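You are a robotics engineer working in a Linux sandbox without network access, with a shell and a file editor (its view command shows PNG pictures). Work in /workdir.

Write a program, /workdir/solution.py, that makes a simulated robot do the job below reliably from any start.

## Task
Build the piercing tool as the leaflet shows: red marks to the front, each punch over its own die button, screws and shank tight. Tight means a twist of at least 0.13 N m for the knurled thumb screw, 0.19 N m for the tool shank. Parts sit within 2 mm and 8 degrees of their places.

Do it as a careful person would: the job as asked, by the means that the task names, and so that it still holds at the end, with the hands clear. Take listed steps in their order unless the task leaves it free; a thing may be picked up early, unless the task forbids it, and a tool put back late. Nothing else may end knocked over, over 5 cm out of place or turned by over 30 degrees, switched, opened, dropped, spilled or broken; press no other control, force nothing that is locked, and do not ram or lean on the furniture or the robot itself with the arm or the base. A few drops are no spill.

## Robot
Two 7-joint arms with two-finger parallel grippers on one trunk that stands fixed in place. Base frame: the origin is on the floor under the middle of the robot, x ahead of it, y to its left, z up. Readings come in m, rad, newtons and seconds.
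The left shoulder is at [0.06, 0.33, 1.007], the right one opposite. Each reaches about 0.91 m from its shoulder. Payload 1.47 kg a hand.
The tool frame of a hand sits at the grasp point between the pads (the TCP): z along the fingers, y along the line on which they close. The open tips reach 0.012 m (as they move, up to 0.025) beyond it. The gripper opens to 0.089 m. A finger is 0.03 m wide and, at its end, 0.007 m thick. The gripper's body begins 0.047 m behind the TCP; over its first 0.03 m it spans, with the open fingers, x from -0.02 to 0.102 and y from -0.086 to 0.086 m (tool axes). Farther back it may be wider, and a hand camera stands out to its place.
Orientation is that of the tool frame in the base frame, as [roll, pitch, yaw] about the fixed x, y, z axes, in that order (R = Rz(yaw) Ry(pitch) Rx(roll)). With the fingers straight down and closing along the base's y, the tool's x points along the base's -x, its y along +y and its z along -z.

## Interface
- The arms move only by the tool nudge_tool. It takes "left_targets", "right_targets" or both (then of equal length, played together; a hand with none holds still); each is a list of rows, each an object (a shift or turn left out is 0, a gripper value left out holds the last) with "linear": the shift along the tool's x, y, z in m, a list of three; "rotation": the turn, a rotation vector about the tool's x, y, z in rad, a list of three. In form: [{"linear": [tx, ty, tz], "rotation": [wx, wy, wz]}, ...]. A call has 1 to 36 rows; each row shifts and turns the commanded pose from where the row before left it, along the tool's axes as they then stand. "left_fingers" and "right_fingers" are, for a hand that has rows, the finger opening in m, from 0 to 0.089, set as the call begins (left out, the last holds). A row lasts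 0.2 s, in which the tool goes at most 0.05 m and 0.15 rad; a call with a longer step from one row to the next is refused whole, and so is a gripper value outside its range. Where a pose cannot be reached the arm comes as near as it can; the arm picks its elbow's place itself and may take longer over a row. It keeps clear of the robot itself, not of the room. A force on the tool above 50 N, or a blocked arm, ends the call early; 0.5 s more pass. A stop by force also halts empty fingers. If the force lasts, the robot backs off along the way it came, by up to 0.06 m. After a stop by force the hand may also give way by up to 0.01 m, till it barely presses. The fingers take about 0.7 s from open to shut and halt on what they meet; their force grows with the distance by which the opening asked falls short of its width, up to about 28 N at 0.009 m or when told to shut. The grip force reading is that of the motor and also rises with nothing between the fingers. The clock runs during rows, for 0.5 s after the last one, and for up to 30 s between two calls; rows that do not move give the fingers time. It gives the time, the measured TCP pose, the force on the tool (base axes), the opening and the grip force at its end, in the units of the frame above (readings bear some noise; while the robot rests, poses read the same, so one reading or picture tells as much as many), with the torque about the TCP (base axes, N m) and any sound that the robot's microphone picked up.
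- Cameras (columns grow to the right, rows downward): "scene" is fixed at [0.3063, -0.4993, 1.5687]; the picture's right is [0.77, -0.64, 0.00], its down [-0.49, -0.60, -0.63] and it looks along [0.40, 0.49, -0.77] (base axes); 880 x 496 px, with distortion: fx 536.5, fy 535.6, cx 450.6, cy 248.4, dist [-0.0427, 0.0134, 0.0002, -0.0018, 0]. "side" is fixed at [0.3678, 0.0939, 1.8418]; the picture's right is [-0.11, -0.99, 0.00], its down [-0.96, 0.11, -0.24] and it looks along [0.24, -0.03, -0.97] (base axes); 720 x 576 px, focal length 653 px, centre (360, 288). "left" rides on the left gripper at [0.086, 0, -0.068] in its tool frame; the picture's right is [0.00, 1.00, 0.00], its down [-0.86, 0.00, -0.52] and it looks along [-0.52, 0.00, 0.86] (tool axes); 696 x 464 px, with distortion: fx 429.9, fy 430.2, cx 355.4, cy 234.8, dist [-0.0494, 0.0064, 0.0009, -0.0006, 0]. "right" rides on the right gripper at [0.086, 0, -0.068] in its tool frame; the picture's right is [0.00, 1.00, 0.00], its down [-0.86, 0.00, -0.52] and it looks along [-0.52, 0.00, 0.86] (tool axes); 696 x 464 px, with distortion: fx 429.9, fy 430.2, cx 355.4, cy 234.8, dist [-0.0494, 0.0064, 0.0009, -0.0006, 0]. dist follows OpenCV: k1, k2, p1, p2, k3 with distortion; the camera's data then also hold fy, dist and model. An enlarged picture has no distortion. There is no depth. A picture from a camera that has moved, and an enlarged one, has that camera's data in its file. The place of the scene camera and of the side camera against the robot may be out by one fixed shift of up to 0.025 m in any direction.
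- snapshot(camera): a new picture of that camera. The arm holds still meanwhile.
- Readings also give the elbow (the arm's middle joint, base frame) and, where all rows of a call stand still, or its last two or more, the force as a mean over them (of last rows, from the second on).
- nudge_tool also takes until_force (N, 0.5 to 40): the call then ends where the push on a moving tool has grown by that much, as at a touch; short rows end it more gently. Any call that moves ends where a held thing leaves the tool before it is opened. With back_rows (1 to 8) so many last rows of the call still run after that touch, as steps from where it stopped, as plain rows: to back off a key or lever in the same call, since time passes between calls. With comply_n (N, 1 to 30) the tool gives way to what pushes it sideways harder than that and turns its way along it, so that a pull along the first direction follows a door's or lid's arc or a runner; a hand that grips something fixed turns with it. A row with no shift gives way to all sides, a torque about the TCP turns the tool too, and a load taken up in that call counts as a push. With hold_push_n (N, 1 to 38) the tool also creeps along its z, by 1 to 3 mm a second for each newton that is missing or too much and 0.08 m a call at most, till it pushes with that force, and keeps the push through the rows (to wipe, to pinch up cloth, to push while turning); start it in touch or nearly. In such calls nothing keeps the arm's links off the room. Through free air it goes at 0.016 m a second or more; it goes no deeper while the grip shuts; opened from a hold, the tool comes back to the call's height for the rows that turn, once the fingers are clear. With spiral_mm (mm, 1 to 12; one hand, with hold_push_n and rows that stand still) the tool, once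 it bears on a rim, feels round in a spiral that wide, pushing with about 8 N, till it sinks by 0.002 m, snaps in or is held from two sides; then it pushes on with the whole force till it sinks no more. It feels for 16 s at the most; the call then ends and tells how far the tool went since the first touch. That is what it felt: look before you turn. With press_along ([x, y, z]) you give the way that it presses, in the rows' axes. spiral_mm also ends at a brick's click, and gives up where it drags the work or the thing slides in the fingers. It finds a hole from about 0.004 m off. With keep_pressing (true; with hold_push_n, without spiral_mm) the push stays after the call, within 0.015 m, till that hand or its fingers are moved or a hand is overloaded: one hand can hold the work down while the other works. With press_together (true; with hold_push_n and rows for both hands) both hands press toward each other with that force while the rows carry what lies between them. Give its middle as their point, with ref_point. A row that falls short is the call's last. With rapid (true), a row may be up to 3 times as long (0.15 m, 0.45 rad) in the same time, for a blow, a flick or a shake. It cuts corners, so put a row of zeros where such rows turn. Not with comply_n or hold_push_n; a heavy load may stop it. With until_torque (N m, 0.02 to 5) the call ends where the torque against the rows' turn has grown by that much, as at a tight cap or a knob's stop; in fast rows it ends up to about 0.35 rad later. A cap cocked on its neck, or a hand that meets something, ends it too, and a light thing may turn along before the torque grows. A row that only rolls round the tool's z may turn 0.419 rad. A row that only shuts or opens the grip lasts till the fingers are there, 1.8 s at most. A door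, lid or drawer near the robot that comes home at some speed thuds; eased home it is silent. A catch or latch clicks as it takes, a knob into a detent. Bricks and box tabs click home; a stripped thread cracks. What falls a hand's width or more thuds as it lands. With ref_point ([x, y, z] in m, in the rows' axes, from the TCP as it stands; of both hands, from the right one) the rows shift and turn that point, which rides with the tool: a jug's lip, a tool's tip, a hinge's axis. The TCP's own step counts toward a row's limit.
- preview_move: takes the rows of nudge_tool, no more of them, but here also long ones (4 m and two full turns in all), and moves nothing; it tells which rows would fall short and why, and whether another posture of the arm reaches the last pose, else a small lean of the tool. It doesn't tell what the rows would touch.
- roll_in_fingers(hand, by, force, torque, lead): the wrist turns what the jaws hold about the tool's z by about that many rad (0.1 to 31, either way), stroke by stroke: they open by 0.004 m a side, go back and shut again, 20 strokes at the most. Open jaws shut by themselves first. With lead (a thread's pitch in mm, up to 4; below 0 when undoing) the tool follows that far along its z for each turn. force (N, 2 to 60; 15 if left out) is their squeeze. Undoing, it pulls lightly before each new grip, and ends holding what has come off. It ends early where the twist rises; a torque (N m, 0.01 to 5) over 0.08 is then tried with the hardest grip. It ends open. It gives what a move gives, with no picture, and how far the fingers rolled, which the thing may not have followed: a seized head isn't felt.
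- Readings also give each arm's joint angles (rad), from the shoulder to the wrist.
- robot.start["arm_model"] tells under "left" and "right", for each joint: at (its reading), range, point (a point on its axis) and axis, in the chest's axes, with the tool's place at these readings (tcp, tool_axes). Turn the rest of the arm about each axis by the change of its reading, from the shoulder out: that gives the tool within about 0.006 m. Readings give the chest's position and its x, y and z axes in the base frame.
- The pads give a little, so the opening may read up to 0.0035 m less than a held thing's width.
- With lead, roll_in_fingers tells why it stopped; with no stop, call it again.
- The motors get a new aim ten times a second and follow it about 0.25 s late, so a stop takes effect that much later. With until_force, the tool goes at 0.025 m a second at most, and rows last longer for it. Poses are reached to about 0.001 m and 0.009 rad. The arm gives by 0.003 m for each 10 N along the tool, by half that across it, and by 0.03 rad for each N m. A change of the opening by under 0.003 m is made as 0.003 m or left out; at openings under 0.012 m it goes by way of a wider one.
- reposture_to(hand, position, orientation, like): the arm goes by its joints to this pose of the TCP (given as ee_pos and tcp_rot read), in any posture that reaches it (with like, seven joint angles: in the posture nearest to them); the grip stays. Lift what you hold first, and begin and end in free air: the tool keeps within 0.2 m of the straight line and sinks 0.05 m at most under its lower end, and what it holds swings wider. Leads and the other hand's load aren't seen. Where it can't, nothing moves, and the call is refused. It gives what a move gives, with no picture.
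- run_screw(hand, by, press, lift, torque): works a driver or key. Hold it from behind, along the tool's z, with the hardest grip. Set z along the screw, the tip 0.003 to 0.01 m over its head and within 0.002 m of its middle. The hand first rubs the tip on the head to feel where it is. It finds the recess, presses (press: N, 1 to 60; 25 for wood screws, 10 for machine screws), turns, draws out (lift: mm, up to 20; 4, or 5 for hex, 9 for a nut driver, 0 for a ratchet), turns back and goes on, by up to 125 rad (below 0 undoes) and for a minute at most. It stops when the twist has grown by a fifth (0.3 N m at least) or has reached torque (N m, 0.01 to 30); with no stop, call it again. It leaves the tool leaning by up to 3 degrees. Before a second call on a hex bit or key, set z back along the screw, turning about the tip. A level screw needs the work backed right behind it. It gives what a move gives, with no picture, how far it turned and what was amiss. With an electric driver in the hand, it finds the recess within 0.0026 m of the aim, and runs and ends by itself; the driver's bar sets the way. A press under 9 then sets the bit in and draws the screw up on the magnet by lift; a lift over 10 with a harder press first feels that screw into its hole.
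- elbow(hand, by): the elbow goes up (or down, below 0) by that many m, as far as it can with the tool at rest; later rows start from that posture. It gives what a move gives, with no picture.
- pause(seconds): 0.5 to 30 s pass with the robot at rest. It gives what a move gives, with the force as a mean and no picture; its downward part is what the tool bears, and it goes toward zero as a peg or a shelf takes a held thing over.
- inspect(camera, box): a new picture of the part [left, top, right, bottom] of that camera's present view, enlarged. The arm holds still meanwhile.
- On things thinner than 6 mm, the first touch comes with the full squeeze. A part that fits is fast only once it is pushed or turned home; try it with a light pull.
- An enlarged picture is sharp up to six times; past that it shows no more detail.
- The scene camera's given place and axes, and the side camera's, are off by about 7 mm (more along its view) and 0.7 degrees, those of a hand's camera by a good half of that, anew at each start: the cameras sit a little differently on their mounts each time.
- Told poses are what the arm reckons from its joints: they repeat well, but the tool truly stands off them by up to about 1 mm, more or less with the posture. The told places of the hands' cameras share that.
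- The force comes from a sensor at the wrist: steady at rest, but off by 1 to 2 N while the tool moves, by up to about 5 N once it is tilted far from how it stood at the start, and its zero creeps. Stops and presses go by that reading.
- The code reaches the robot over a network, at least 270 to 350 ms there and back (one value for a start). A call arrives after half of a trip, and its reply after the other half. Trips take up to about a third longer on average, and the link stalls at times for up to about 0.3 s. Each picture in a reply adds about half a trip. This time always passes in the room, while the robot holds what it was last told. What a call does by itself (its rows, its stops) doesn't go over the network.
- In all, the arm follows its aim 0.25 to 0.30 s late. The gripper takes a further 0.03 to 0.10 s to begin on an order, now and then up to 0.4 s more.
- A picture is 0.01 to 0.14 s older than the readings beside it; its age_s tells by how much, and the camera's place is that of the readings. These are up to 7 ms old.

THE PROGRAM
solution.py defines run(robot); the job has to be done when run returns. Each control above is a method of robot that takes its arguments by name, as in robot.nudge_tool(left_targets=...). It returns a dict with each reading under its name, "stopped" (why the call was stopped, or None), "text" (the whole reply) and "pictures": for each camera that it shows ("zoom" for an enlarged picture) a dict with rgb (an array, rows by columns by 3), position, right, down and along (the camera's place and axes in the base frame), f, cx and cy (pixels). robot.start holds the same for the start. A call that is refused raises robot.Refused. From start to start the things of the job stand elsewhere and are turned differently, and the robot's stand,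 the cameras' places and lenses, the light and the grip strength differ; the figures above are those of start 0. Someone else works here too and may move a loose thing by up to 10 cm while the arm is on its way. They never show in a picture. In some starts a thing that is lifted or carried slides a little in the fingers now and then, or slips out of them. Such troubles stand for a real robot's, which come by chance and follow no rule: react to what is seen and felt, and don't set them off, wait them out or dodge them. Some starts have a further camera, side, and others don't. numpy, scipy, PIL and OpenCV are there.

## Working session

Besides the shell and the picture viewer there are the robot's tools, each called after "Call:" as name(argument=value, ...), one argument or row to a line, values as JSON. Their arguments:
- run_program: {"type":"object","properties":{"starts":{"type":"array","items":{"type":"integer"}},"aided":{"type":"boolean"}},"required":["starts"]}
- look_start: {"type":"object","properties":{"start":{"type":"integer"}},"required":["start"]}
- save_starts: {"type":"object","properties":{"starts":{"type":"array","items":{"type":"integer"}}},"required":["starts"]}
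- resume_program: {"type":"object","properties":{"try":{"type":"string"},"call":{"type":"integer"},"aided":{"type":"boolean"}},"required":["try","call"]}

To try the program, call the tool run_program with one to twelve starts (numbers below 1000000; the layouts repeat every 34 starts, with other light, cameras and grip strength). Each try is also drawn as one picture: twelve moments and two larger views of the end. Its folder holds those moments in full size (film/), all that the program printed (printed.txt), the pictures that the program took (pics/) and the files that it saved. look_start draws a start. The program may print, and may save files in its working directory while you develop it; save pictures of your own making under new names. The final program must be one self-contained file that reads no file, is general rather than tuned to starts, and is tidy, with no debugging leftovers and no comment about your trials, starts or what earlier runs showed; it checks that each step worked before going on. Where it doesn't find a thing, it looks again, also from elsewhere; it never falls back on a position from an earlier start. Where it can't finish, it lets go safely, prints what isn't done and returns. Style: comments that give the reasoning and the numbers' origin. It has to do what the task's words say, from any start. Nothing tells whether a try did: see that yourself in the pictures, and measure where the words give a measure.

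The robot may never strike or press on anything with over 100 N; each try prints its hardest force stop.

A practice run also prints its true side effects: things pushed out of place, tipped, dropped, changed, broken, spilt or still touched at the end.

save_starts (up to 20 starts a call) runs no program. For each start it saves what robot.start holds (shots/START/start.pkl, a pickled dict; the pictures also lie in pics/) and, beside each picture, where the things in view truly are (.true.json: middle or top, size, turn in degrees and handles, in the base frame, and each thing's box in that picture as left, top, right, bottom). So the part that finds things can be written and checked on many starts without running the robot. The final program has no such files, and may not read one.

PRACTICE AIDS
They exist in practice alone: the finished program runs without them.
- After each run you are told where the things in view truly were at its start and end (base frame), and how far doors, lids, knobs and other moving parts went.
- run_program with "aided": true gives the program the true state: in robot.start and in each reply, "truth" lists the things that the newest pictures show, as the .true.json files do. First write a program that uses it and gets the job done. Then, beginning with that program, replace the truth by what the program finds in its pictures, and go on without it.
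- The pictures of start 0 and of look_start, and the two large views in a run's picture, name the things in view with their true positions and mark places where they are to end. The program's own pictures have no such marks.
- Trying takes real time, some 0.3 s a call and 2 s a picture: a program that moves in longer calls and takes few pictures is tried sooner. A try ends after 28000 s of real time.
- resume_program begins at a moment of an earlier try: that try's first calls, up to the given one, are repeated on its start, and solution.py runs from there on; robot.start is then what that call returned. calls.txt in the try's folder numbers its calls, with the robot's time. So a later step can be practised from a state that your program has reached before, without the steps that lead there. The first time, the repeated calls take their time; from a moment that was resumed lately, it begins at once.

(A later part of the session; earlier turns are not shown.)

```bash
cd /workdir; cat src/d_arm.py src/e_grips.py
```

```text
# ---------------------------------------------------------------- the arms
# From robot.start["arm_model"]: stretched, the wrist is 0.649 m from the shoulder;
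# it sits 0.247 m behind the TCP and 0.076 m beside the tool's axis.
STRETCH, WRIST_BACK, WRIST_ASIDE = 0.649, 0.2468, 0.076
# The elbow joint reads 0.40 rad when the arm is straight.
STRETCHED_ELBOW = 0.5
# A row at full pace, within the limits of 0.05 m and 0.15 rad even on a slope.
STEP, SWING = 36 * MM, 0.13


def eased(rows):
    """Shares of a way, row by row; a gentle start and end keep what is held from sliding."""
    speeds = np.ones(int(np.ceil(rows - 1e-6)))
    if rows > 1:
        speeds = np.r_[0.35, 0.7, speeds[2:], 0.7, 0.35]
    return np.cumsum(speeds) / max(speeds.sum(), 1)


def split_spin(axes):
    """Tool axes as a turn about the vertical and the lean that is left over."""
    way = np.cross(-EZ, axes[:, 2])
    lean = unit(way) * np.arctan2(np.linalg.norm(way), -axes[2, 2])
    spin = yaw_of(turn(-lean) @ axes)
    return spin, turn(-spin * EZ) @ lean


class Arm:
    """One arm with its gripper and hand camera."""

    def __init__(self, robot, name):
        self.robot, self.name = robot, name
        start = robot.start
        model, chest = start['arm_model'][name], pose(start['chest position'], np.transpose(start['chest axes']))
        self.pivots, self.pivot_axes = carry(chest, model['point']), model['axis'] @ chest[:3, :3].T
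        self.model_tool = chest @ pose(model['tcp'], np.transpose(model['tool_axes']))
        self.model_joints, self.ranges = np.array(model['at']), np.transpose(model['range'])
        self.shoulder = self.pivots[0]
        self.side = np.sign(self.shoulder[1])
        self.read(start)
        self.aim, self.parked = self.tool, False
        self.park = pose([0.42, 0.38 * self.side, 1.04], leaning(0., 15 * DEG))
        picture = start['pictures'][name]
        self.size = np.array(picture['rgb'].shape[1::-1])
        self.told_mount = inverse(self.tool) @ self.told_camera(picture)
        self.mount = self.told_mount.copy()
        self.wide_view = View(picture, self.tool, self.mount, self.gap)

    def read(self, reply):
        def value(key):
            return np.array(reply[f'{self.name}_{key}'])
        self.tool = pose(value('ee_pos'), Rotation.from_euler('xyz', value('tcp_rot')).as_matrix())
        self.force, self.torque = value('wrist_force'), value('ft_torque')
        self.gap, self.joints = float(value('finger_gap')), value('joint angles')
        self.stopped = reply['stopped']

    # ---- looking

    @staticmethod
    def told_camera(picture):
        axes = np.stack([picture['right'], picture['down'], picture['along']], 1)
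        return pose(picture['position'], Rotation.from_matrix(axes).as_matrix())

    def look(self, points=None, margin=8 * MM):
        """A picture, enlarged to these points if any are given."""
        frame = None
        if points is not None:
            self.wide_view.tool = self.tool
            pixels = self.wide_view.project(points)
            near = np.linalg.norm(points - self.wide_view.camera[:3, 3], axis=1).min()
            half = np.ptp(pixels, axis=0) / 2 + margin / near * self.wide_view.focal
            share = max((2 * half / self.size).max(), 1 / 6)
            if share < 0.9:
                half = share * self.size / 2
                middle = np.clip((pixels.min(0) + pixels.max(0)) / 2, half, self.size - half)
                frame = [int(v) for v in np.r_[middle - half, middle + half]]
        if frame:
            picture = self.robot.inspect(camera=self.name, box=frame)['pictures']['zoom']
        else:
            picture = self.robot.snapshot(camera=self.name)['pictures'][self.name]
        tool = self.told_camera(picture) @ inverse(self.told_mount)
        return View(picture, tool, self.mount, self.gap)

    def viewpoint(self, target, distance, swing=0.0, lean=31 * DEG):
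        """The tool pose that aims the camera at target; with a lean of 31 degrees it looks straight down."""
        axes = leaning(self.bearing(target) + swing, lean)
        return pose(target - axes @ (self.mount[:3, 3] + distance * self.mount[:3, 2]), axes)

    # ---- reach

    def bearing(self, place):
        way = np.asarray(place) - self.shoulder
        return np.arctan2(way[..., 1], way[..., 0])

    def spare_reach(self, tools):
        """How much farther the wrist could go than these tool poses need."""
        way = tools[..., :3, 3] - WRIST_BACK * tools[..., :3, 2] - self.shoulder
        along = (way * tools[..., :3, 2]).sum(-1)
        across = np.sqrt((way * way).sum(-1) - along ** 2)
        return STRETCH - np.hypot(along, across - WRIST_ASIDE)

    def twist(self, tools):
        """About what the last joint reads at these poses; it ends at 175 degrees."""
        z = tools[..., :3, 2]
        way = tools[..., :3, 3] - WRIST_BACK * z - self.shoulder
        return np.arctan2(-(way * tools[..., :3, 1]).sum(-1), (way * tools[..., :3, 0]).sum(-1))

    def kinematics(self, joints):
        """The tool's pose at these joint angles, and how it moves with each of them."""
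        turns = turn(self.pivot_axes * (joints - self.model_joints)[:, None])
        links = pose(self.pivots - (turns @ self.pivots[..., None])[..., 0], turns)
        for number in range(1, 7):
            links[number] = links[number - 1] @ links[number]
        tool = links[6] @ self.model_tool
        axes = (links[:, :3, :3] @ self.pivot_axes[..., None])[..., 0]
        pivots = (links[:, :3, :3] @ self.pivots[..., None])[..., 0] + links[:, :3, 3]
        return tool, np.hstack([np.cross(axes, tool[:3, 3] - pivots), axes]).T

    def rehearse(self, poses):
        """The joint angles after these poses, or None if one is out of reach.

        The arm follows a path with the least motion of its joints, and so does this.
        """
        joints = self.joints
        for goal in poses:
            for share in (0.3, 0.5, 1, 1):
                tool, jacobian = self.kinematics(joints)
                miss = np.r_[goal[:3, 3] - tool[:3, 3], turn_vector(goal[:3, :3] @ tool[:3, :3].T)]
                joints = joints + share * jacobian.T @ np.linalg.solve(jacobian @ jacobian.T + 1e-5 * np.eye(6), miss)
            if np.abs(miss).max() > 3 * MM or joints[3] < STRETCHED_ELBOW or np.any(
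                    (joints < self.ranges[0] + 0.05) | (joints > self.ranges[1] - 0.05)):
                return None
        return joints

    # ---- moving

    def between(self, start, goal, sway=0.0):
        """The way to goal as a function of its share, and the rows that it takes at full pace.

        The tool turns the way round that keeps off the last joint's end, and midway it
        is tipped sideways by sway.
        """
        (spin0, lean0), (spin1, lean1) = split_spin(start[:3, :3]), split_spin(goal[:3, :3])
        bearing0, bearing1 = self.bearing(start[:3, 3]), self.bearing(goal[:3, 3])
        spin = wrap(spin1 - bearing1) - wrap(spin0 - bearing0) + bearing1 - bearing0
        way, outward = goal[:3, 3] - start[:3, 3], turn(EZ * (bearing0 + bearing1) / 2)[:, 0]

        def poses(shares):
            shares = shares[:, None]
            axes = turn((spin0 + shares * spin) * EZ) @ turn(lean0 + shares * (lean1 - lean0))
            return pose(start[:3, 3] + shares * way,
                        turn(sway * np.sin(np.pi * shares) * outward) @ axes @ leaning(0., 0.))
        axes = poses(np.linspace(0, 1, 11))[:, :3, :3]
        turning = 10 * np.linalg.norm(turn_vector(axes[1:] @ np.swapaxes(axes[:-1], 1, 2)), axis=1).max()
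        return poses, max(np.linalg.norm(way) / STEP, turning / SWING)

    def path(self, start, goal, pace=1.0):
        poses, rows = self.between(start, goal)
        return list(poses(eased(rows / pace)))

    def path_over(self, goal, relief, points, sway):
        """Up, across and down to goal, no higher than these points of the tool need to clear the relief."""
        poses, rows = self.between(self.aim, goal, sway)
        shares = np.r_[0, eased(rows)]
        close = np.interp(np.arange(3 * len(shares) - 2) / 3, np.arange(len(shares)), shares)
        checked, path = poses(close), poses(shares)
        least = checked[:, 2, 3] + relief.rise(checked, points, 12) + 12 * MM
        heights = np.maximum(path[:, 2, 3], ndimage.maximum_filter1d(least, 5, mode='nearest')[::3])
        # No dips, and no slope that a row cannot take.
        heights = np.minimum(np.maximum.accumulate(heights), np.maximum.accumulate(heights[::-1])[::-1])
        count = np.arange(len(heights))
        path[:, 2, 3] = (heights - 0.8 * STEP * np.abs(count - count[:, None])).max(1)
        return self.path(self.aim, path[0]) + list(path[1:]) + self.path(path[-1], goal)

    def route(self, goal, relief, points):
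        """A path over the relief that leaves the arm in a plain posture, or None.

        At a lean of about 45 degrees the hand is in line with the forearm. Passing that
        a little to one side swings the elbow out or flips the wrist, which costs reach;
        the right sway passes straight through.
        """
        best, least = None, 4.0
        for sway in np.array([0, -8, 8, -16, 16, -24, 24, -34, 34]) * DEG:
            path = self.path_over(goal, relief, points, sway)
            joints = self.rehearse(path)
            cost = np.inf if joints is None else joints[2] ** 2 + joints[4] ** 2 + abs(sway)
            if cost < least:
                best, least = path, cost
            if least < 0.7:
                break
        return best

    def follow(self, poses, fingers=None, **options):
        """Run through these poses. Returns why the move ended early, if it did."""
        if fingers is not None:
            options[self.name + '_fingers'] = float(np.clip(fingers, 0, OPEN))
        for first in range(0, len(poses), 36):
            rows = []
            for goal in poses[first:first + 36]:
                step = inverse(self.aim) @ goal
                rows.append({'linear': step[:3, 3].tolist(),
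                             'rotation': turn_vector(step[:3, :3]).tolist()})
                self.aim = goal
            self.read(self.robot.nudge_tool(**{self.name + '_targets': rows}, **options))
            if self.stopped:
                self.aim = self.tool
                break
        return self.stopped

    def move(self, goal, pace=1.0, **options):
        return self.follow(self.path(self.aim, goal, pace) or [goal], **options)

    def settle(self, goal, within=0.2 * MM, tries=3):
        """Go to goal, and aim past it by what the readings still lack."""
        self.move(goal)
        for _ in range(tries):
            distance, angle = apart(self.tool, goal)
            if self.stopped or distance > 4 * MM or (distance < within and angle < 0.25 * DEG):
                break
            self.move(changed(self.aim, difference(self.tool, goal)))

    def set_fingers(self, gap):
        return self.follow([self.aim], fingers=gap)

    def straighten(self, goal):
        """Go to goal by the joints, into the plain posture with the elbow up."""
        bearing = -self.side * self.bearing(goal[:3, 3])
        self.read(self.robot.reposture_to(
            hand=self.name, position=goal[:3, 3].tolist(),
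            orientation=Rotation.from_matrix(goal[:3, :3]).as_euler('xyz').tolist(),
            like=[float(bearing), 0.3, 0, 1.8, 0, 0.7, 0]))
        self.aim = goal


# ---------------------------------------------------------------- grips
AZIMUTHS = np.arange(0, 360, 10) * DEG


class Grips:
    """Ways to hold a part: tool poses in its frame, by azimuth (rows) and kind (columns).

    The base stands at the very end of an upright hand's reach, so the hand leans about
    the line on which the fingers close; a corner of the pads is then their lowest point.
    Each family gives the width held, the height of the part's top, the azimuths that
    suit it, the leans, the depths of that corner below the top and the offsets along x
    (all in mm and degrees).
    """

    def __init__(self, *families):
        tools, self.widths, costs = [], [], []
        for width, top, suits, leans, depths, offsets in families:
            for lean, depth, offset in product(np.multiply(leans, DEG), depths, offsets):
                # The place on the pad's tip edge that has the middle of the contact over it.
                inward = np.clip(depth / (3 * abs(np.sin(lean)) + 1e-6), 4, 15)
                edge = np.array([np.copysign(15 - inward, -lean) * MM, 0, tip_reach(width * MM)])
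                axes = leaning(AZIMUTHS, lean)
                place = np.array([offset, 0, top - depth + inward * abs(np.sin(lean))]) * MM
                tools.append(pose(place - axes @ edge, axes))
                self.widths.append(width * MM)
                # Deep, upright grips near the middle hold best.
                cost = 0.4 * (lean / (30 * DEG)) ** 2 + 3 * (1 - depth / max(depths)) + (offset / 15) ** 2
                costs.append(np.where(suits(AZIMUTHS / DEG), cost, np.inf))
        self.tools, self.costs = np.stack(tools, 1), np.stack(costs, 1)
        self.widths = np.array(self.widths)


def any_way(azimuth):
    return np.ones(len(azimuth), bool)


def across(azimuth):
    """With the pads on a plate's long sides."""
    return np.abs(wrap(azimuth, 180)) < 1


def off_the_flat(azimuth):
    """With both pads on a button's round side, or one flat on its flat."""
    return across(azimuth) | (np.abs(wrap(azimuth, 180)) > 45)


LEANS = range(0, 55, 5)
PLATE_LEANS = range(-20, 50, 5)


def plate_grips(width, height, depths):
    return width, height, across, PLATE_LEANS, depths, range(-24, 25, 6)


# ---------------------------------------------------------------- the job's parts

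class Thing:
    """Something on the table; frame is None till it has been found."""

    def __init__(self, name, shape):
        self.name, self.shape, self.frame = name, shape, None

    @property
    def solids(self):
        return [] if self.frame is None else [solid.moved(self.frame) for solid in self.shape.solids]


class Part(Thing):
    """A part of the tool.

    seat: its place on the base. guide: the name of the thing that it is lined up with.
    entry: how far above the seat it first meets something. drop: how far above the
    seat it may be let go, to slide home. turns: in how many ways round it fits.
    """

    def __init__(self, name, shape, grips, seat, guide, entry, drop, turns=1, twist=None):
        super().__init__(name, shape)
        self.grips, self.seat, self.guide, self.turns, self.twist = grips, at_mm(*seat), guide, turns, twist
        self.entry, self.drop = entry * MM, drop * MM
        self.seated = False


def leaflet_steps():
    """The parts in the order of the leaflet's steps 2 to 12."""
    round_ = len(AZIMUTHS)
    sides = ('left', 'right')
    dowel = Grips((8, 47, any_way, LEANS, (22, 16), [0]))
    button = Grips((17, 13, off_the_flat, LEANS, (7, 5.5), [0]))
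    screw = Grips((20, 50, any_way, LEANS, (17, 13, 9), [0]))
    spring = Grips((26, 56, any_way, LEANS, (32, 24), [0]))
    punch = Grips((16, 52, any_way, LEANS, (12, 9, 6.5), [0]))
    holder = Grips(plate_grips(46, 12, (13, 10)), (10, 34, any_way, LEANS, (20, 16), [0]))
    return [
        *[Part(f'{side} dowel pin', DOWEL, dowel, (*at, -13), 'base', 13, 2, round_)
          for side, at in zip(sides, DOWEL_HOLES)],
        Part('packing plate', PACKING, Grips(plate_grips(56, 6, (10, 7.5, 5))), (0, 0, 0), 'base', 34, 6),
        Part('die plate', DIE, Grips(plate_grips(56, 13, (14, 11.5, 9))), (0, 0, 6), 'base', 28, 3),
        *[Part(f'{kind} die button', BUTTONS[kind], button, (x, 0, 6), 'die plate', 13, 9)
          for kind, x in STATIONS.items()],
        Part('stripper plate', STRIPPER, Grips(plate_grips(56, 12, (11, 8.5))), (0, 0, 19), 'base', 15, 2),
        *[Part(f'{side} thumb screw', SCREW, screw, (*at, 0), 'stripper plate', 31, 0, round_, twist=0.13)
          for side, at in zip(sides, SCREW_HOLES)],
        *[Part(f'{side} die spring', SPRING, spring, (x, 0, 0), 'base', PILLAR_HEIGHT, 45, round_)
          for side, x in zip(sides, PILLARS)],
        Part('punch holder', HOLDER, holder, (0, 0, 56), 'base', 42, 3),
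        *[Part(f'{kind} punch', PUNCHES[kind], punch, (x, 0, 23), 'punch holder', 45, 16)
          for kind, x in STATIONS.items()],
        Part('backing plate', BACKING, Grips(plate_grips(36, 8, (12, 9, 7))), (0, 0, 75), 'punch holder', 23, 2, 2),
        Part('tool shank', SHANK, Grips((25, 42, any_way, LEANS, (30, 22), [0])), (0, 0, 90), 'punch holder', 0, 0,
             round_, twist=0.19)]


# ---------------------------------------------------------------- choosing a grip
# The fingers pass a part with this much room on each side.
ROOM = 4 * MM
# The cost of a hand that clears its surroundings sideways by no more than so many mm.
TIGHTNESS = {7: 0, 4: 0.5, 2: 2, 1: 6}
Choice = namedtuple('Choice', 'cost arm grip width goal drop')


def strain(arm, tools, rise):
    """The cost of tool poses, and of those that much above them, for an arm's reach and last joint."""
    spare = np.minimum(arm.spare_reach(tools), arm.spare_reach(shifted(tools, EZ * rise)))
    twist = np.abs(arm.twist(tools))
    cost = (np.maximum(35 * MM - spare, 0) / (14 * MM)) ** 2 + (twist / (100 * DEG)) ** 4
    return np.where((spare > 4 * MM) & (twist < 150 * DEG), cost, np.inf)


def crowding(relief, tools, widths, chosen, allowed=0.0):
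    """The cost of the chosen tool poses for want of room, and how far they must stay above their places."""
    cost, rises = np.full(chosen.shape, np.inf), np.zeros(chosen.shape)
    for width in np.unique(widths):
        points = hand_points(width, width + 2 * ROOM)
        left = chosen & (widths == width)
        for clearance, tightness in TIGHTNESS.items():
            rise = np.zeros(chosen.shape)
            rise[left] = np.maximum(relief.rise(tools[left], points, clearance) + 0.9 * MM, 0)
            total = np.where(left & (rise <= allowed), tightness + rise / (6 * MM), np.inf)
            rises, cost = np.where(total < cost, rise, rises), np.minimum(total, cost)
            left &= cost > tightness
    return cost, rises


def choose_grip(arms, part, goal, relief, turns, entry, drop):
    """The best way to take a part from where it is to goal in one grip, or None."""
    grips, best = part.grips, None
    take, put = part.frame @ grips.tools, goal @ grips.tools
    # Turning a part that fits several ways round is stepping through the azimuths.
    steps = np.arange(0, len(AZIMUTHS), len(AZIMUTHS) // turns)
    for arm in arms:
        taking = grips.costs + strain(arm, take, 40 * MM)
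        putting = np.where(np.isfinite(grips.costs), strain(arm, put, entry + 15 * MM), np.inf)
        taking += crowding(relief, take, grips.widths, np.isfinite(taking))[0]
        wanted = np.any([np.roll(np.isfinite(taking), step, 0) for step in steps], 0)
        cost, rises = crowding(relief, put, grips.widths, wanted & np.isfinite(putting), drop)
        for step in steps:
            total = taking + np.roll(putting + cost, -step, 0) + 0.5 * (step > 0)
            row, column = np.unravel_index(total.argmin(), total.shape)
            if total.min() < (best.cost if best else np.inf):
                best = Choice(total.min(), arm, grips.tools[row, column], grips.widths[column],
                              goal @ at_mm(yaw=AZIMUTHS[step]), rises[(row + step) % len(AZIMUTHS), column])
    return best
```

```bash
cd /workdir; cat src/f_scene.py src/g_job.py dev/h.py dev/e5.py dev/state.sh dev/build.sh dev/common.py
```

```text
# ---------------------------------------------------------------- the scene

class Scene:
    """What is known of the table and of the things on it."""

    def __init__(self):
        self.parts = leaflet_steps()
        fixtures = [Thing(*named) for named in (('base', BASE), ('tray', TRAY), ('rack', RACK),
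                                                ('stand', STAND), ('leaflet', LEAFLET))]
        self.things = {thing.name: thing for thing in fixtures + self.parts}
        self.base = self.things['base']
        # Till the base has told the table's height, the usual one of a bench serves.
        self.table = 0.74

    def solids(self, *without):
        return [solid for thing in self.things.values() if thing not in without for solid in thing.solids]

    def relief(self, *without):
        if self.things['tray'].frame is None:
            # Nothing near the base stands taller than its pillars.
            return Relief([], self.table + (BASE_HEIGHT + PILLAR_HEIGHT) * MM)
        return Relief(self.solids(*without), self.table)

    def seat_of(self, part):
        """Where a part belongs, going by the thing that it is lined up with."""
        guide = self.things[part.guide]
        return guide.frame @ (part.seat if guide is self.base else inverse(guide.seat) @ part.seat)

    def candidates(self, views, plans, shape, doubt, hidden_by=(), count=3):
        """Poses of a shape that the pictures bear out, the best first, each with its likeness."""
        yaws = np.arange(-180, 0 if shape.mark is None else 180, 4) * DEG
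        frames = [fit(views, shape, frame, SEARCH, doubt, hidden_by).frame
                  for plan in plans for frame in plan.matches(shape, yaws, count)]
        return sorted(((likeness(views, shape, frame, hidden_by), frame) for frame in frames),
                      key=lambda match: -match[0])

    def find_base(self, views):
        for lift in (0, -0.03, 0.03):
            plan = Plan(views, self.table + BASE_HEIGHT * MM + lift)
            score, frame = self.candidates(views, [plan], BASE, LEVEL)[0]
            if score > 0.5:
                self.base.frame = frame
                return True
        return False

    def find_plates(self, views, plates):
        """Give each plate the place that suits it best, and no place to two of them."""
        # Their tops are about 13 mm above the table, or 27 mm on the rails.
        plans = [Plan(views, self.table + height * MM) for height in (13, 27)]
        matches = [(score, frame, plate) for plate in plates for score, frame in
                   self.candidates(views, plans, plate.shape, (0.01,) * 3 + (0.3, 0.15, 0.1))]
        for plate in plates:
            plate.frame = None
        for score, frame, plate in sorted(matches, key=lambda match: -match[0]):
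            taken = any(apart(frame, part.frame)[0] < 30 * MM for part in self.parts if part.frame is not None)
            if plate.frame is None and score > 0.35 and not taken:
                plate.frame = frame

    def find_tray(self, views):
        """Find the tray, and with it the small parts that still wait on it."""
        tray = self.things['tray']
        plan = Plan(views, self.table + TRAY_HEIGHT * MM)
        score, frame = self.candidates(views, [plan], TRAY, (0.01, 0.01, 0.001, 1e-4, 1e-4, 0.1))[0]
        if score < 0.5:
            return

        def springs_show(way):
            tops = carry(way, np.array([np.add(place, (10, 0, 54)) * MM for name, place in TRAY_PLACES.items()
                                        if 'spring' in name]))
            return sum((hues(view.colours(tops))[:, WARM] * view.sees(tops)).sum() for view in views)
        # Its outline is the same both ways round; the yellow springs tell the rear.
        tray.frame = max((frame, frame @ at_mm(yaw=np.pi)), key=springs_show)
        for name, place in TRAY_PLACES.items():
            if not self.things[name].seated:
                self.things[name].frame = tray.frame @ at_mm(*place)

    def find_fixtures(self, views):
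        """Find the things that the hands only have to keep clear of."""
        plates = [solid for part in self.parts for solid in part.solids]
        plan, on_table = Plan(views, self.table + 4 * MM), (0.01, 0.01, 0.001, 1e-4, 1e-4, 0.1)
        self.things['rack'].frame = self.candidates(views, [plan], RACK, on_table, plates, 8)[0][1]
        backing = self.things['backing plate'].frame
        if backing is not None:
            under = pose([*backing[:2, 3], self.table], turn(yaw_of(backing) * EZ))
            self.things['stand'].frame = fit(views, STAND, under, SEARCH, np.divide(on_table, 3), plates).frame
        feet = plan.matches(LEAFLET, np.arange(-130, -50, 1.5) * DEG)
        self.things['leaflet'].frame = next((foot for foot in feet if foot[0, 3] > self.base.frame[0, 3]), None)


# ---------------------------------------------------------------- the job

class Job:
    def __init__(self, robot):
        self.robot, self.scene = robot, Scene()
        self.arms = self.left, self.right = Arm(robot, 'left'), Arm(robot, 'right')
        self.held = self.in_hand = None

    # ---- getting about

    def travel(self, arm, goal, fingers=None):
        """Take a hand, and what it holds, over everything to goal; the other hand gives way first."""
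        other = self.right if arm is self.left else self.left
        if not other.parked and goal is not arm.park:
            self.travel(other, other.park)
        points = hand_points(arm.gap, fingers or arm.gap)
        if self.held:
            points = np.vstack([points] + [s.moved(self.in_hand).surface(8 * MM) for s in self.held.shape.solids])
        relief = self.scene.relief(self.held)
        path = arm.route(goal, relief, points)
        if path is None:
            # Sort the arm's posture out where there is room to swing, and set out from there.
            note('no route', arm.joints)
            arm.follow(arm.path_over(arm.park, relief, points, 0))
            arm.straighten(arm.park)
            path = arm.route(goal, relief, points)
            if path is None:
                raise Trouble(f'the {arm.name} hand has no way to get there')
        arm.follow(path or [goal], fingers=fingers)
        arm.parked = goal is arm.park
        if arm.stopped or apart(arm.tool, goal)[0] > 5 * MM:
            raise Trouble(f'the {arm.name} hand did not get where it should ({arm.stopped})')

    def view_from(self, arm, target, distance, swing=0, lean=31):
        """Point an empty hand's camera at target, leaning more if the reach asks for it."""
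        relief, points = self.scene.relief(), hand_points(OPEN)
        for lean in range(lean, 80, 3):
            goal = arm.viewpoint(target, distance, swing * DEG, lean * DEG)
            goal = shifted(goal, EZ * max(0, relief.rise(goal, points, 12) + 12 * MM))
            if arm.spare_reach(goal) > 20 * MM:
                break
        self.travel(arm, goal, OPEN)

    # ---- taking stock

    def look_over(self, arm, spots):
        views = []
        for x, y in spots:
            target = np.array([x, y * arm.side, self.scene.table])
            self.view_from(arm, target, 0.38, -arm.bearing(target) / DEG, 38 if x > 0.75 else 31)
            views.append(arm.look())
        return views

    def survey(self):
        scene = self.scene
        for arm in (self.right, self.left):
            arm.straighten(arm.park)
            arm.parked = True
        views = []
        for arm, spots in ((self.left, [(0.64, 0.38), (0.82, 0.38), (0.84, 0.10), (0.63, 0.10)]),
                           (self.right, [(0.64, 0.24), (0.82, 0.20), (0.72, 0.02)])):
            wide = self.look_over(arm, spots)
            if scene.base.frame is None and not scene.find_base(wide):
                raise Trouble('the base was not found')
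            close = []
            for x, y, swing, lean in ((60, 0, 35, 31), (0, 25, 0, 55), (-60, 0, -30, 31), (0, -35, 0, 12)):
                target = carry(scene.base.frame, np.array([x * arm.side, y, 0]) * MM)
                self.view_from(arm, target, 0.27, swing * arm.side, lean)
                close.append(arm.look())
            scene.base.frame = calibrate(close + wide[-1:], scene.base.frame)
            views += wide
        scene.table = scene.base.frame[2, 3] - BASE_HEIGHT * MM
        scene.find_plates(views, [part for part in scene.parts if part.name not in TRAY_PLACES])
        scene.find_tray(views)
        scene.find_fixtures(views)

    # ---- taking a part

    def take(self, part, choice):
        arm, scene = choice.arm, self.scene
        grip = part.frame @ choice.grip
        top = carry(part.frame, part.shape.hull)[:, 2].max()
        rise = top - carry(grip, hand_points(choice.width))[:, 2].min() + 12 * MM
        self.travel(arm, shifted(grip, EZ * rise), choice.width + 2 * ROOM)
        view = arm.look(carry(part.frame, part.shape.hull))
        doubt = (2 * MM, 2 * MM, 0.7 * MM, 0.3 * DEG, 0.3 * DEG, 2 * DEG) if part.name in TRAY_PLACES else (
            (2 * MM,) * 3 + (2 * DEG,) * 3)
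        found = fit([view], part.shape, part.frame, SEARCH[3:] + (0.2,), doubt, scene.solids(part))
        note('seen', ds(part.frame, found.frame), round(found.support, 2), view=view, shape=part.shape, frame=found.frame)
        part.frame = found.frame
        grip = part.frame @ choice.grip
        arm.move(shifted(grip, EZ * rise * 0.7))
        arm.move(grip, until_force=8)
        note('down', ds(grip, arm.tool), arm.force, arm.stopped)
        arm.settle(grip, 0.3 * MM, 1)
        arm.set_fingers(0)
        note('shut', ds(grip, arm.tool), arm.force, arm.gap)
        self.held, self.in_hand = part, inverse(arm.tool) @ part.frame
        arm.move(shifted(arm.aim, EZ * 25 * MM), until_force=20)
        note('up', arm.force, arm.gap, arm.stopped)

    # ---- putting it in

    def line_up(self, part, arm, turned):
        """Measure the held part and its guide in one picture; returns its seat."""
        scene = self.scene
        guide = scene.things[part.guide]
        part.frame = arm.tool @ self.in_hand
        seat = scene.seat_of(part)
        view = arm.look(np.vstack([carry(part.frame, part.shape.hull), carry(seat @ at_mm(z=part.entry / MM), part.shape.hull * [1, 1, 0])]), 22 * MM)
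        doubt = spread_in(self.in_hand, (1 * MM, 0.3 * MM, 1 * MM, 0.3 * DEG, 2 * DEG, 0.5 * DEG))
        found = fit([view], part.shape, part.frame, REFINE, doubt, scene.solids(part))
        note('held', ds(part.frame, found.frame), round(found.support, 2), np.sqrt(np.diag(found.spread))[:3] * 1e3, view=view, shape=part.shape, frame=found.frame)
        part.frame, self.in_hand = found.frame, inverse(view.tool) @ found.frame
        found = fit([view], guide.shape, guide.frame, SEARCH[3:] + (0.2,), (1.5 * MM, 1.5 * MM, 0.7 * MM, 1e-4, 1e-4, 0.3 * DEG), scene.solids(guide))
        note('guide', ds(guide.frame, found.frame), round(found.support, 2), np.sqrt(np.diag(found.spread))[:3] * 1e3, view=view, shape=guide.shape, frame=found.frame, hidden=scene.solids(guide))
        guide.frame = found.frame
        return scene.seat_of(part) @ turned

    def put(self, part, choice):
        arm, scene = choice.arm, self.scene
        turned = inverse(scene.seat_of(part)) @ choice.goal
        seat = choice.goal

        def tool(height):
            return shifted(seat, EZ * height) @ inverse(self.in_hand)
        self.travel(arm, tool(part.entry + 8 * MM))
        note('joints', arm.joints, arm.twist(arm.tool))
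        seat = self.line_up(part, arm, turned)
        arm.settle(tool(part.entry + 3 * MM))
        note('settled', ds(seat, arm.tool @ self.in_hand), arm.force)
        seat = self.line_up(part, arm, turned)
        arm.settle(tool(part.entry + 2 * MM))
        note('settled', ds(seat, arm.tool @ self.in_hand), arm.force)
        offset = arm.aim @ inverse(tool(part.entry + 2 * MM))
        height = part.entry + 2 * MM
        while height > choice.drop - 2 * MM * (choice.drop < 1 * MM):
            height = max(height - (2 if height > part.entry - 5 * MM or height < 6 * MM else 5) * MM, choice.drop - 2.01 * MM * (choice.drop < 1 * MM) - 1e-6)
            arm.move(offset @ tool(height), pace=0.04, until_force=6)
            note('  at %.1f' % (height * 1e3), ds(seat, arm.tool @ self.in_hand), arm.force, arm.torque, arm.stopped)
            if arm.stopped:
                break
        arm.set_fingers(max(choice.width + 5 * MM, 13 * MM))
        self.held, part.frame, part.seated = None, scene.seat_of(part), True
        top = carry(part.frame, part.shape.hull)[:, 2].max()
        rise = top - carry(arm.tool, hand_points(choice.width))[:, 2].min() + 15 * MM
        arm.move(shifted(arm.aim, EZ * max(rise, 10 * MM)), until_force=8)
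        view = arm.look(carry(part.frame, part.shape.hull), 15 * MM)
        found = fit([view], part.shape, part.frame, SEARCH[3:] + (0.2,), (0.5 * MM, 0.5 * MM, 3 * MM, 0.3 * DEG, 0.3 * DEG, 1 * DEG), scene.solids(part))
        note('placed', ds(part.frame, found.frame), round(found.support, 2), view=view, shape=part.shape, frame=found.frame, hidden=scene.solids(part))

    def fit_part(self, part):
        scene = self.scene
        choice = choose_grip(self.arms, part, scene.seat_of(part), scene.relief(part), part.turns, part.entry, part.drop)
        note(part.name, desc(choice, part))
        self.take(part, choice)
        self.put(part, choice)


# ---- development harness
import pickle,time,base64,zlib,traceback
np.set_printoptions(precision=2,suppress=True,linewidth=200)
def fs(f): return 'None' if f is None else '%s yaw %.2f tilt %.2f'%(np.round(f[:3,3]*1e3,1),yaw_of(f)/DEG,tilt_of(f)/DEG)
def ds(a,b):
    d=difference(a,b); return '%s %s'%(np.round(d[:3]*1e3,2),np.round(d[3:]/DEG,2))
def desc(c,part):
    if c is None: return 'none'
    g=c.grip; take=part.frame@g; put=c.goal@g
    return '%.1f %-5s az %4.0f lean %3.0f at %s w %.0f drop %.1f spare %.0f %.0f twist %.0f %.0f turn %.0f'%(c.cost,c.arm.name,np.arctan2(-g[0,1],g[1,1])/DEG,np.arcsin(g[2,0])/DEG,np.round((g@[0,0,tip_reach(c.width),1])[:3]*1e3),c.width*1e3,c.drop*1e3,c.arm.spare_reach(take)*1e3,c.arm.spare_reach(put)*1e3,c.arm.twist(take)/DEG,c.arm.twist(put)/DEG,yaw_of(c.goal)/DEG+90)
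class Proxy:
    def __init__(s,robot,n=0): s.r=robot; s.n=n; s.start=robot.start; s.Refused=robot.Refused; s.last=robot.start; s.truth={}
    def __getattr__(s,k):
        f=getattr(s.r,k)
        def call(**kw):
            s.n+=1; r=f(**kw); s.last=r
            h=kw.get('hand') or ('left' if 'left_targets' in kw else 'right' if 'right_targets' in kw else None)
            if h:
                t=' | '.join(l for l in r['text'].split('\n') if not l.startswith(('left_','right_','time','chest','truth')) and 'joints allow' not in l)[:260]
                print(s.n,r['time'],k[:5],h[0],len(kw.get(h+'_targets',[])),{a:b for a,b in kw.items() if not a.endswith('targets') and a not in('position','orientation','like','hand')},np.round(np.array(r[h+'_ee_pos'])*1e3,1),np.array(r[h+'_joint angles']),'F',np.array(r[h+'_wrist_force']),'gap',r[h+'_finger_gap'],t,file=TRACE,flush=True)
            for t in r.get('truth') or []: s.truth[t['name']]=t
            return r
        return call
DEV={}; TRACE=open('trace.txt','w')
LOG=open('log.txt','w')
def note(*a,view=None,shape=None,frame=None,hidden=()):
    r=DEV['r']; print(r.n,*a,file=LOG,flush=True)
    if view is not None:
        im=view.rgb[...,::-1].astype(np.uint8).copy()
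        if shape is not None:
            pts,ac,f,w,_=measure_edges(view,shape,frame,0.3*MM,list(hidden)+view.fingers)
            for p,ww in zip(view.project(pts),w):
                cv2.circle(im,(int(p[0]*16),int(p[1]*16)),16,(0,int(255*min(1,ww*2)),int(255*max(0,1-ww*2))),-1,cv2.LINE_AA,4)
        cv2.putText(im,'%d %s'%(r.n,a[0]),(4,18),0,0.6,(0,255,255),2)
        cv2.imwrite('n%04d_%s.jpg'%(r.n,a[0].split()[0]),im)
def snapshot_state(job):
    st={'things':{n:{k:v for k,v in vars(t).items() if k not in ('shape','grips','name','seat','guide','entry','drop','turns','twist')} for n,t in job.scene.things.items()},
        'scene':{k:v for k,v in vars(job.scene).items() if k not in('things','parts','base')},
        'arms':[{k:v for k,v in vars(a).items() if k not in('robot','wide_view')} for a in job.arms],
        'pics':[{'f':a.wide_view.focal[0],'fy':a.wide_view.focal[1],'cx':a.wide_view.centre[0]+.5,'cy':a.wide_view.centre[1]+.5,'dist':a.wide_view.lens} for a in job.arms],
        'job':{k:v for k,v in vars(job).items() if k not in('robot','scene','arms','left','right','held')},
        'held':job.held and job.held.name,'n':job.robot.n}
    pickle.dump(st,open('state_%04d.pkl'%job.robot.n,'wb'))
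def make_job(robot):
    if 'STATE' not in globals():
        DEV['r']=Proxy(robot); return Job(DEV['r'])
    st=pickle.loads(zlib.decompress(base64.b64decode(STATE))); r=DEV['r']=Proxy(robot,st['n'])
    job=Job.__new__(Job); job.robot=r; job.scene=Scene(); vars(job.scene).update(st['scene']); vars(job).update(st['job'])
    for n,d in st['things'].items(): vars(job.scene.things[n]).update(d)
    job.arms=[]
    for d,p in zip(st['arms'],st['pics']):
        a=Arm.__new__(Arm); vars(a).update(d); a.robot=r; p['rgb']=np.zeros((a.size[1],a.size[0],3)); a.wide_view=View(p,a.tool,a.mount,a.gap); job.arms.append(a)
    job.left,job.right=job.arms; job.held=job.scene.things.get(st['held']); return job
_look=Arm.look
VIEWS=[]
def look(self,*a,**k):
    v=_look(self,*a,**k)
    VIEWS.append(dict(n=self.robot.n,arm=self.name,tool=v.tool,mount=self.mount.copy(),told=self.told_mount,gap=v.gap,focal=v.focal,centre=v.centre,lens=v.lens,
        things={n:t.frame for n,t in DEV['job'].scene.things.items()} if 'job' in DEV else None))
    return v
Arm.look=look
def guarded(body):
    def run(robot):
        job=DEV['job']=make_job(robot)
        try: body(job)
        except Exception: note(traceback.format_exc()); print(traceback.format_exc()[-600:])
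        pickle.dump(VIEWS,open('views.pkl','wb'))
    return run
@guarded
def run(job):
    job.survey()
    for th in job.scene.things.values():
        if th.name not in TRAY_PLACES: note(th.name,fs(th.frame))
    for a in job.arms: note(a.name,ds(a.told_mount,a.mount))
    for part in job.scene.parts[:4]:
        snapshot_state(job); job.fit_part(part)
    snapshot_state(job)
#!/bin/bash
# usage: state.sh RUN N  -> dev/st.py
cd /workdir; python3 -c "
import sys,zlib,base64
print('STATE=',base64.b64encode(zlib.compress(open('$1/state_%04d.pkl'%$2,'rb').read())))" > dev/st.py
#!/bin/bash
# usage: build.sh [extra files]; concatenates the sources into solution.py
cd /workdir; cat src/[a-z]_*.py "$@" > solution.py; python3 -m py_compile solution.py && rm -rf __pycache__; date
import sys,glob,pickle,json,os,time
src=''.join(open(f).read() for f in sorted(glob.glob('/workdir/src/[a-z]_*.py')))
exec(compile(src,'solution_src','exec'))
sys.path.insert(0,'/workdir/dev')
from mont import mont
np.set_printoptions(precision=3,suppress=True,linewidth=160)
def campose(p):
    u,_,vt=np.linalg.svd(np.stack([p['right'],p['down'],p['along']],1)); return pose(p['position'],u@vt)
def draw(view,items,scale=1):
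    im=view.rgb[...,::-1].astype(np.uint8).copy()
    if scale!=1: im=cv2.resize(im,None,fx=scale,fy=scale,interpolation=cv2.INTER_CUBIC)
    for it in items:
        shape,frame=it[:2]; hid=it[2] if len(it)>2 else ()
        pts,ac,f,w,_=measure_edges(view,shape,frame,0.4*MM,list(hid)+(view.fingers if shape is not PADS else []))
        if len(pts)==0: continue
        for p,ww in zip(view.project(pts),w):
            q=((p+0.5)*scale-0.5)*16
            cv2.circle(im,(int(q[0]),int(q[1])),14,(0,int(255*min(1,ww*2)),int(255*max(0,1-ww*2))),-1,cv2.LINE_AA,4)
    return im
def loadpics(run):
    out=[]
    for f in sorted(glob.glob(run+'/pics/*.png')):
        p=json.load(open(f[:-4]+'.json')); p['rgb']=cv2.imread(f)[...,::-1].copy(); p['file']=os.path.basename(f); out.append(p)
    return out
def asview(d):
    v=View.__new__(View); v.__dict__.update(d); return v
def rectify(v,frame,xr,yr,ppm=4,grid=10,gamma=1):
    xs=np.arange(xr[0],xr[1],1/ppm); ys=np.arange(yr[1],yr[0],-1/ppm)
    X,Y=np.meshgrid(xs,ys); P=carry(frame,np.stack([X,Y,0*X],-1)*MM)
    im=(255*(sample(v.rgb,v.project(P))/255)**gamma)[...,::-1].astype(np.uint8).copy(); o=im.copy()
    for x in range(int(np.ceil(xr[0]/grid))*grid,int(xr[1]),grid):
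        u=int((x-xr[0])*ppm); cv2.line(o,(u,0),(u,9999),(0,255,255) if x else (0,0,255),1)
    for y in range(int(np.ceil(yr[0]/grid))*grid,int(yr[1]),grid):
        u=int((yr[1]-y)*ppm); cv2.line(o,(0,u),(9999,u),(0,255,255) if y else (0,0,255),1)
    im=cv2.addWeighted(im,0.78,o,0.22,0)
    for x in range(int(np.ceil(xr[0]/grid/2))*grid*2,int(xr[1]),2*grid): cv2.putText(im,str(x),(int((x-xr[0])*ppm),12),0,0.4,(0,0,255),1)
    for y in range(int(np.ceil(yr[0]/grid/2))*grid*2,int(yr[1]),2*grid): cv2.putText(im,str(y),(0,int((yr[1]-y)*ppm)),0,0.4,(0,0,255),1)
    return im
def loadlog(run):
    log,truth=pickle.load(open(run+'/log.pkl','rb')); out=[]; mounts={}
    for name,tag,d in log:
        v=asview(d); v.rgb=v.rgb.astype(np.float32); v.tone=np.log(cv2.GaussianBlur(v.rgb,(0,0),0.8)+25); v.fingers=[q.moved(v.tool) for q in finger_solids(v.gap)]
        v.told=v.mount.copy(); v.mount=mounts.setdefault(name,v.mount.copy()); v.arm=name; v.tag=tag; out.append(v)
    return out,truth
def fs(f): return '%s yaw %.2f tilt %.2f'%(np.round(f[:3,3]*1e3,1),yaw_of(f)/DEG,tilt_of(f)/DEG)
def ds(a,b):
    d=inverse(a)@b; return '%s %s'%(np.round(d[:3,3]*1e3,2),np.round(turn_vector(d[:3,:3])/DEG,2))
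```

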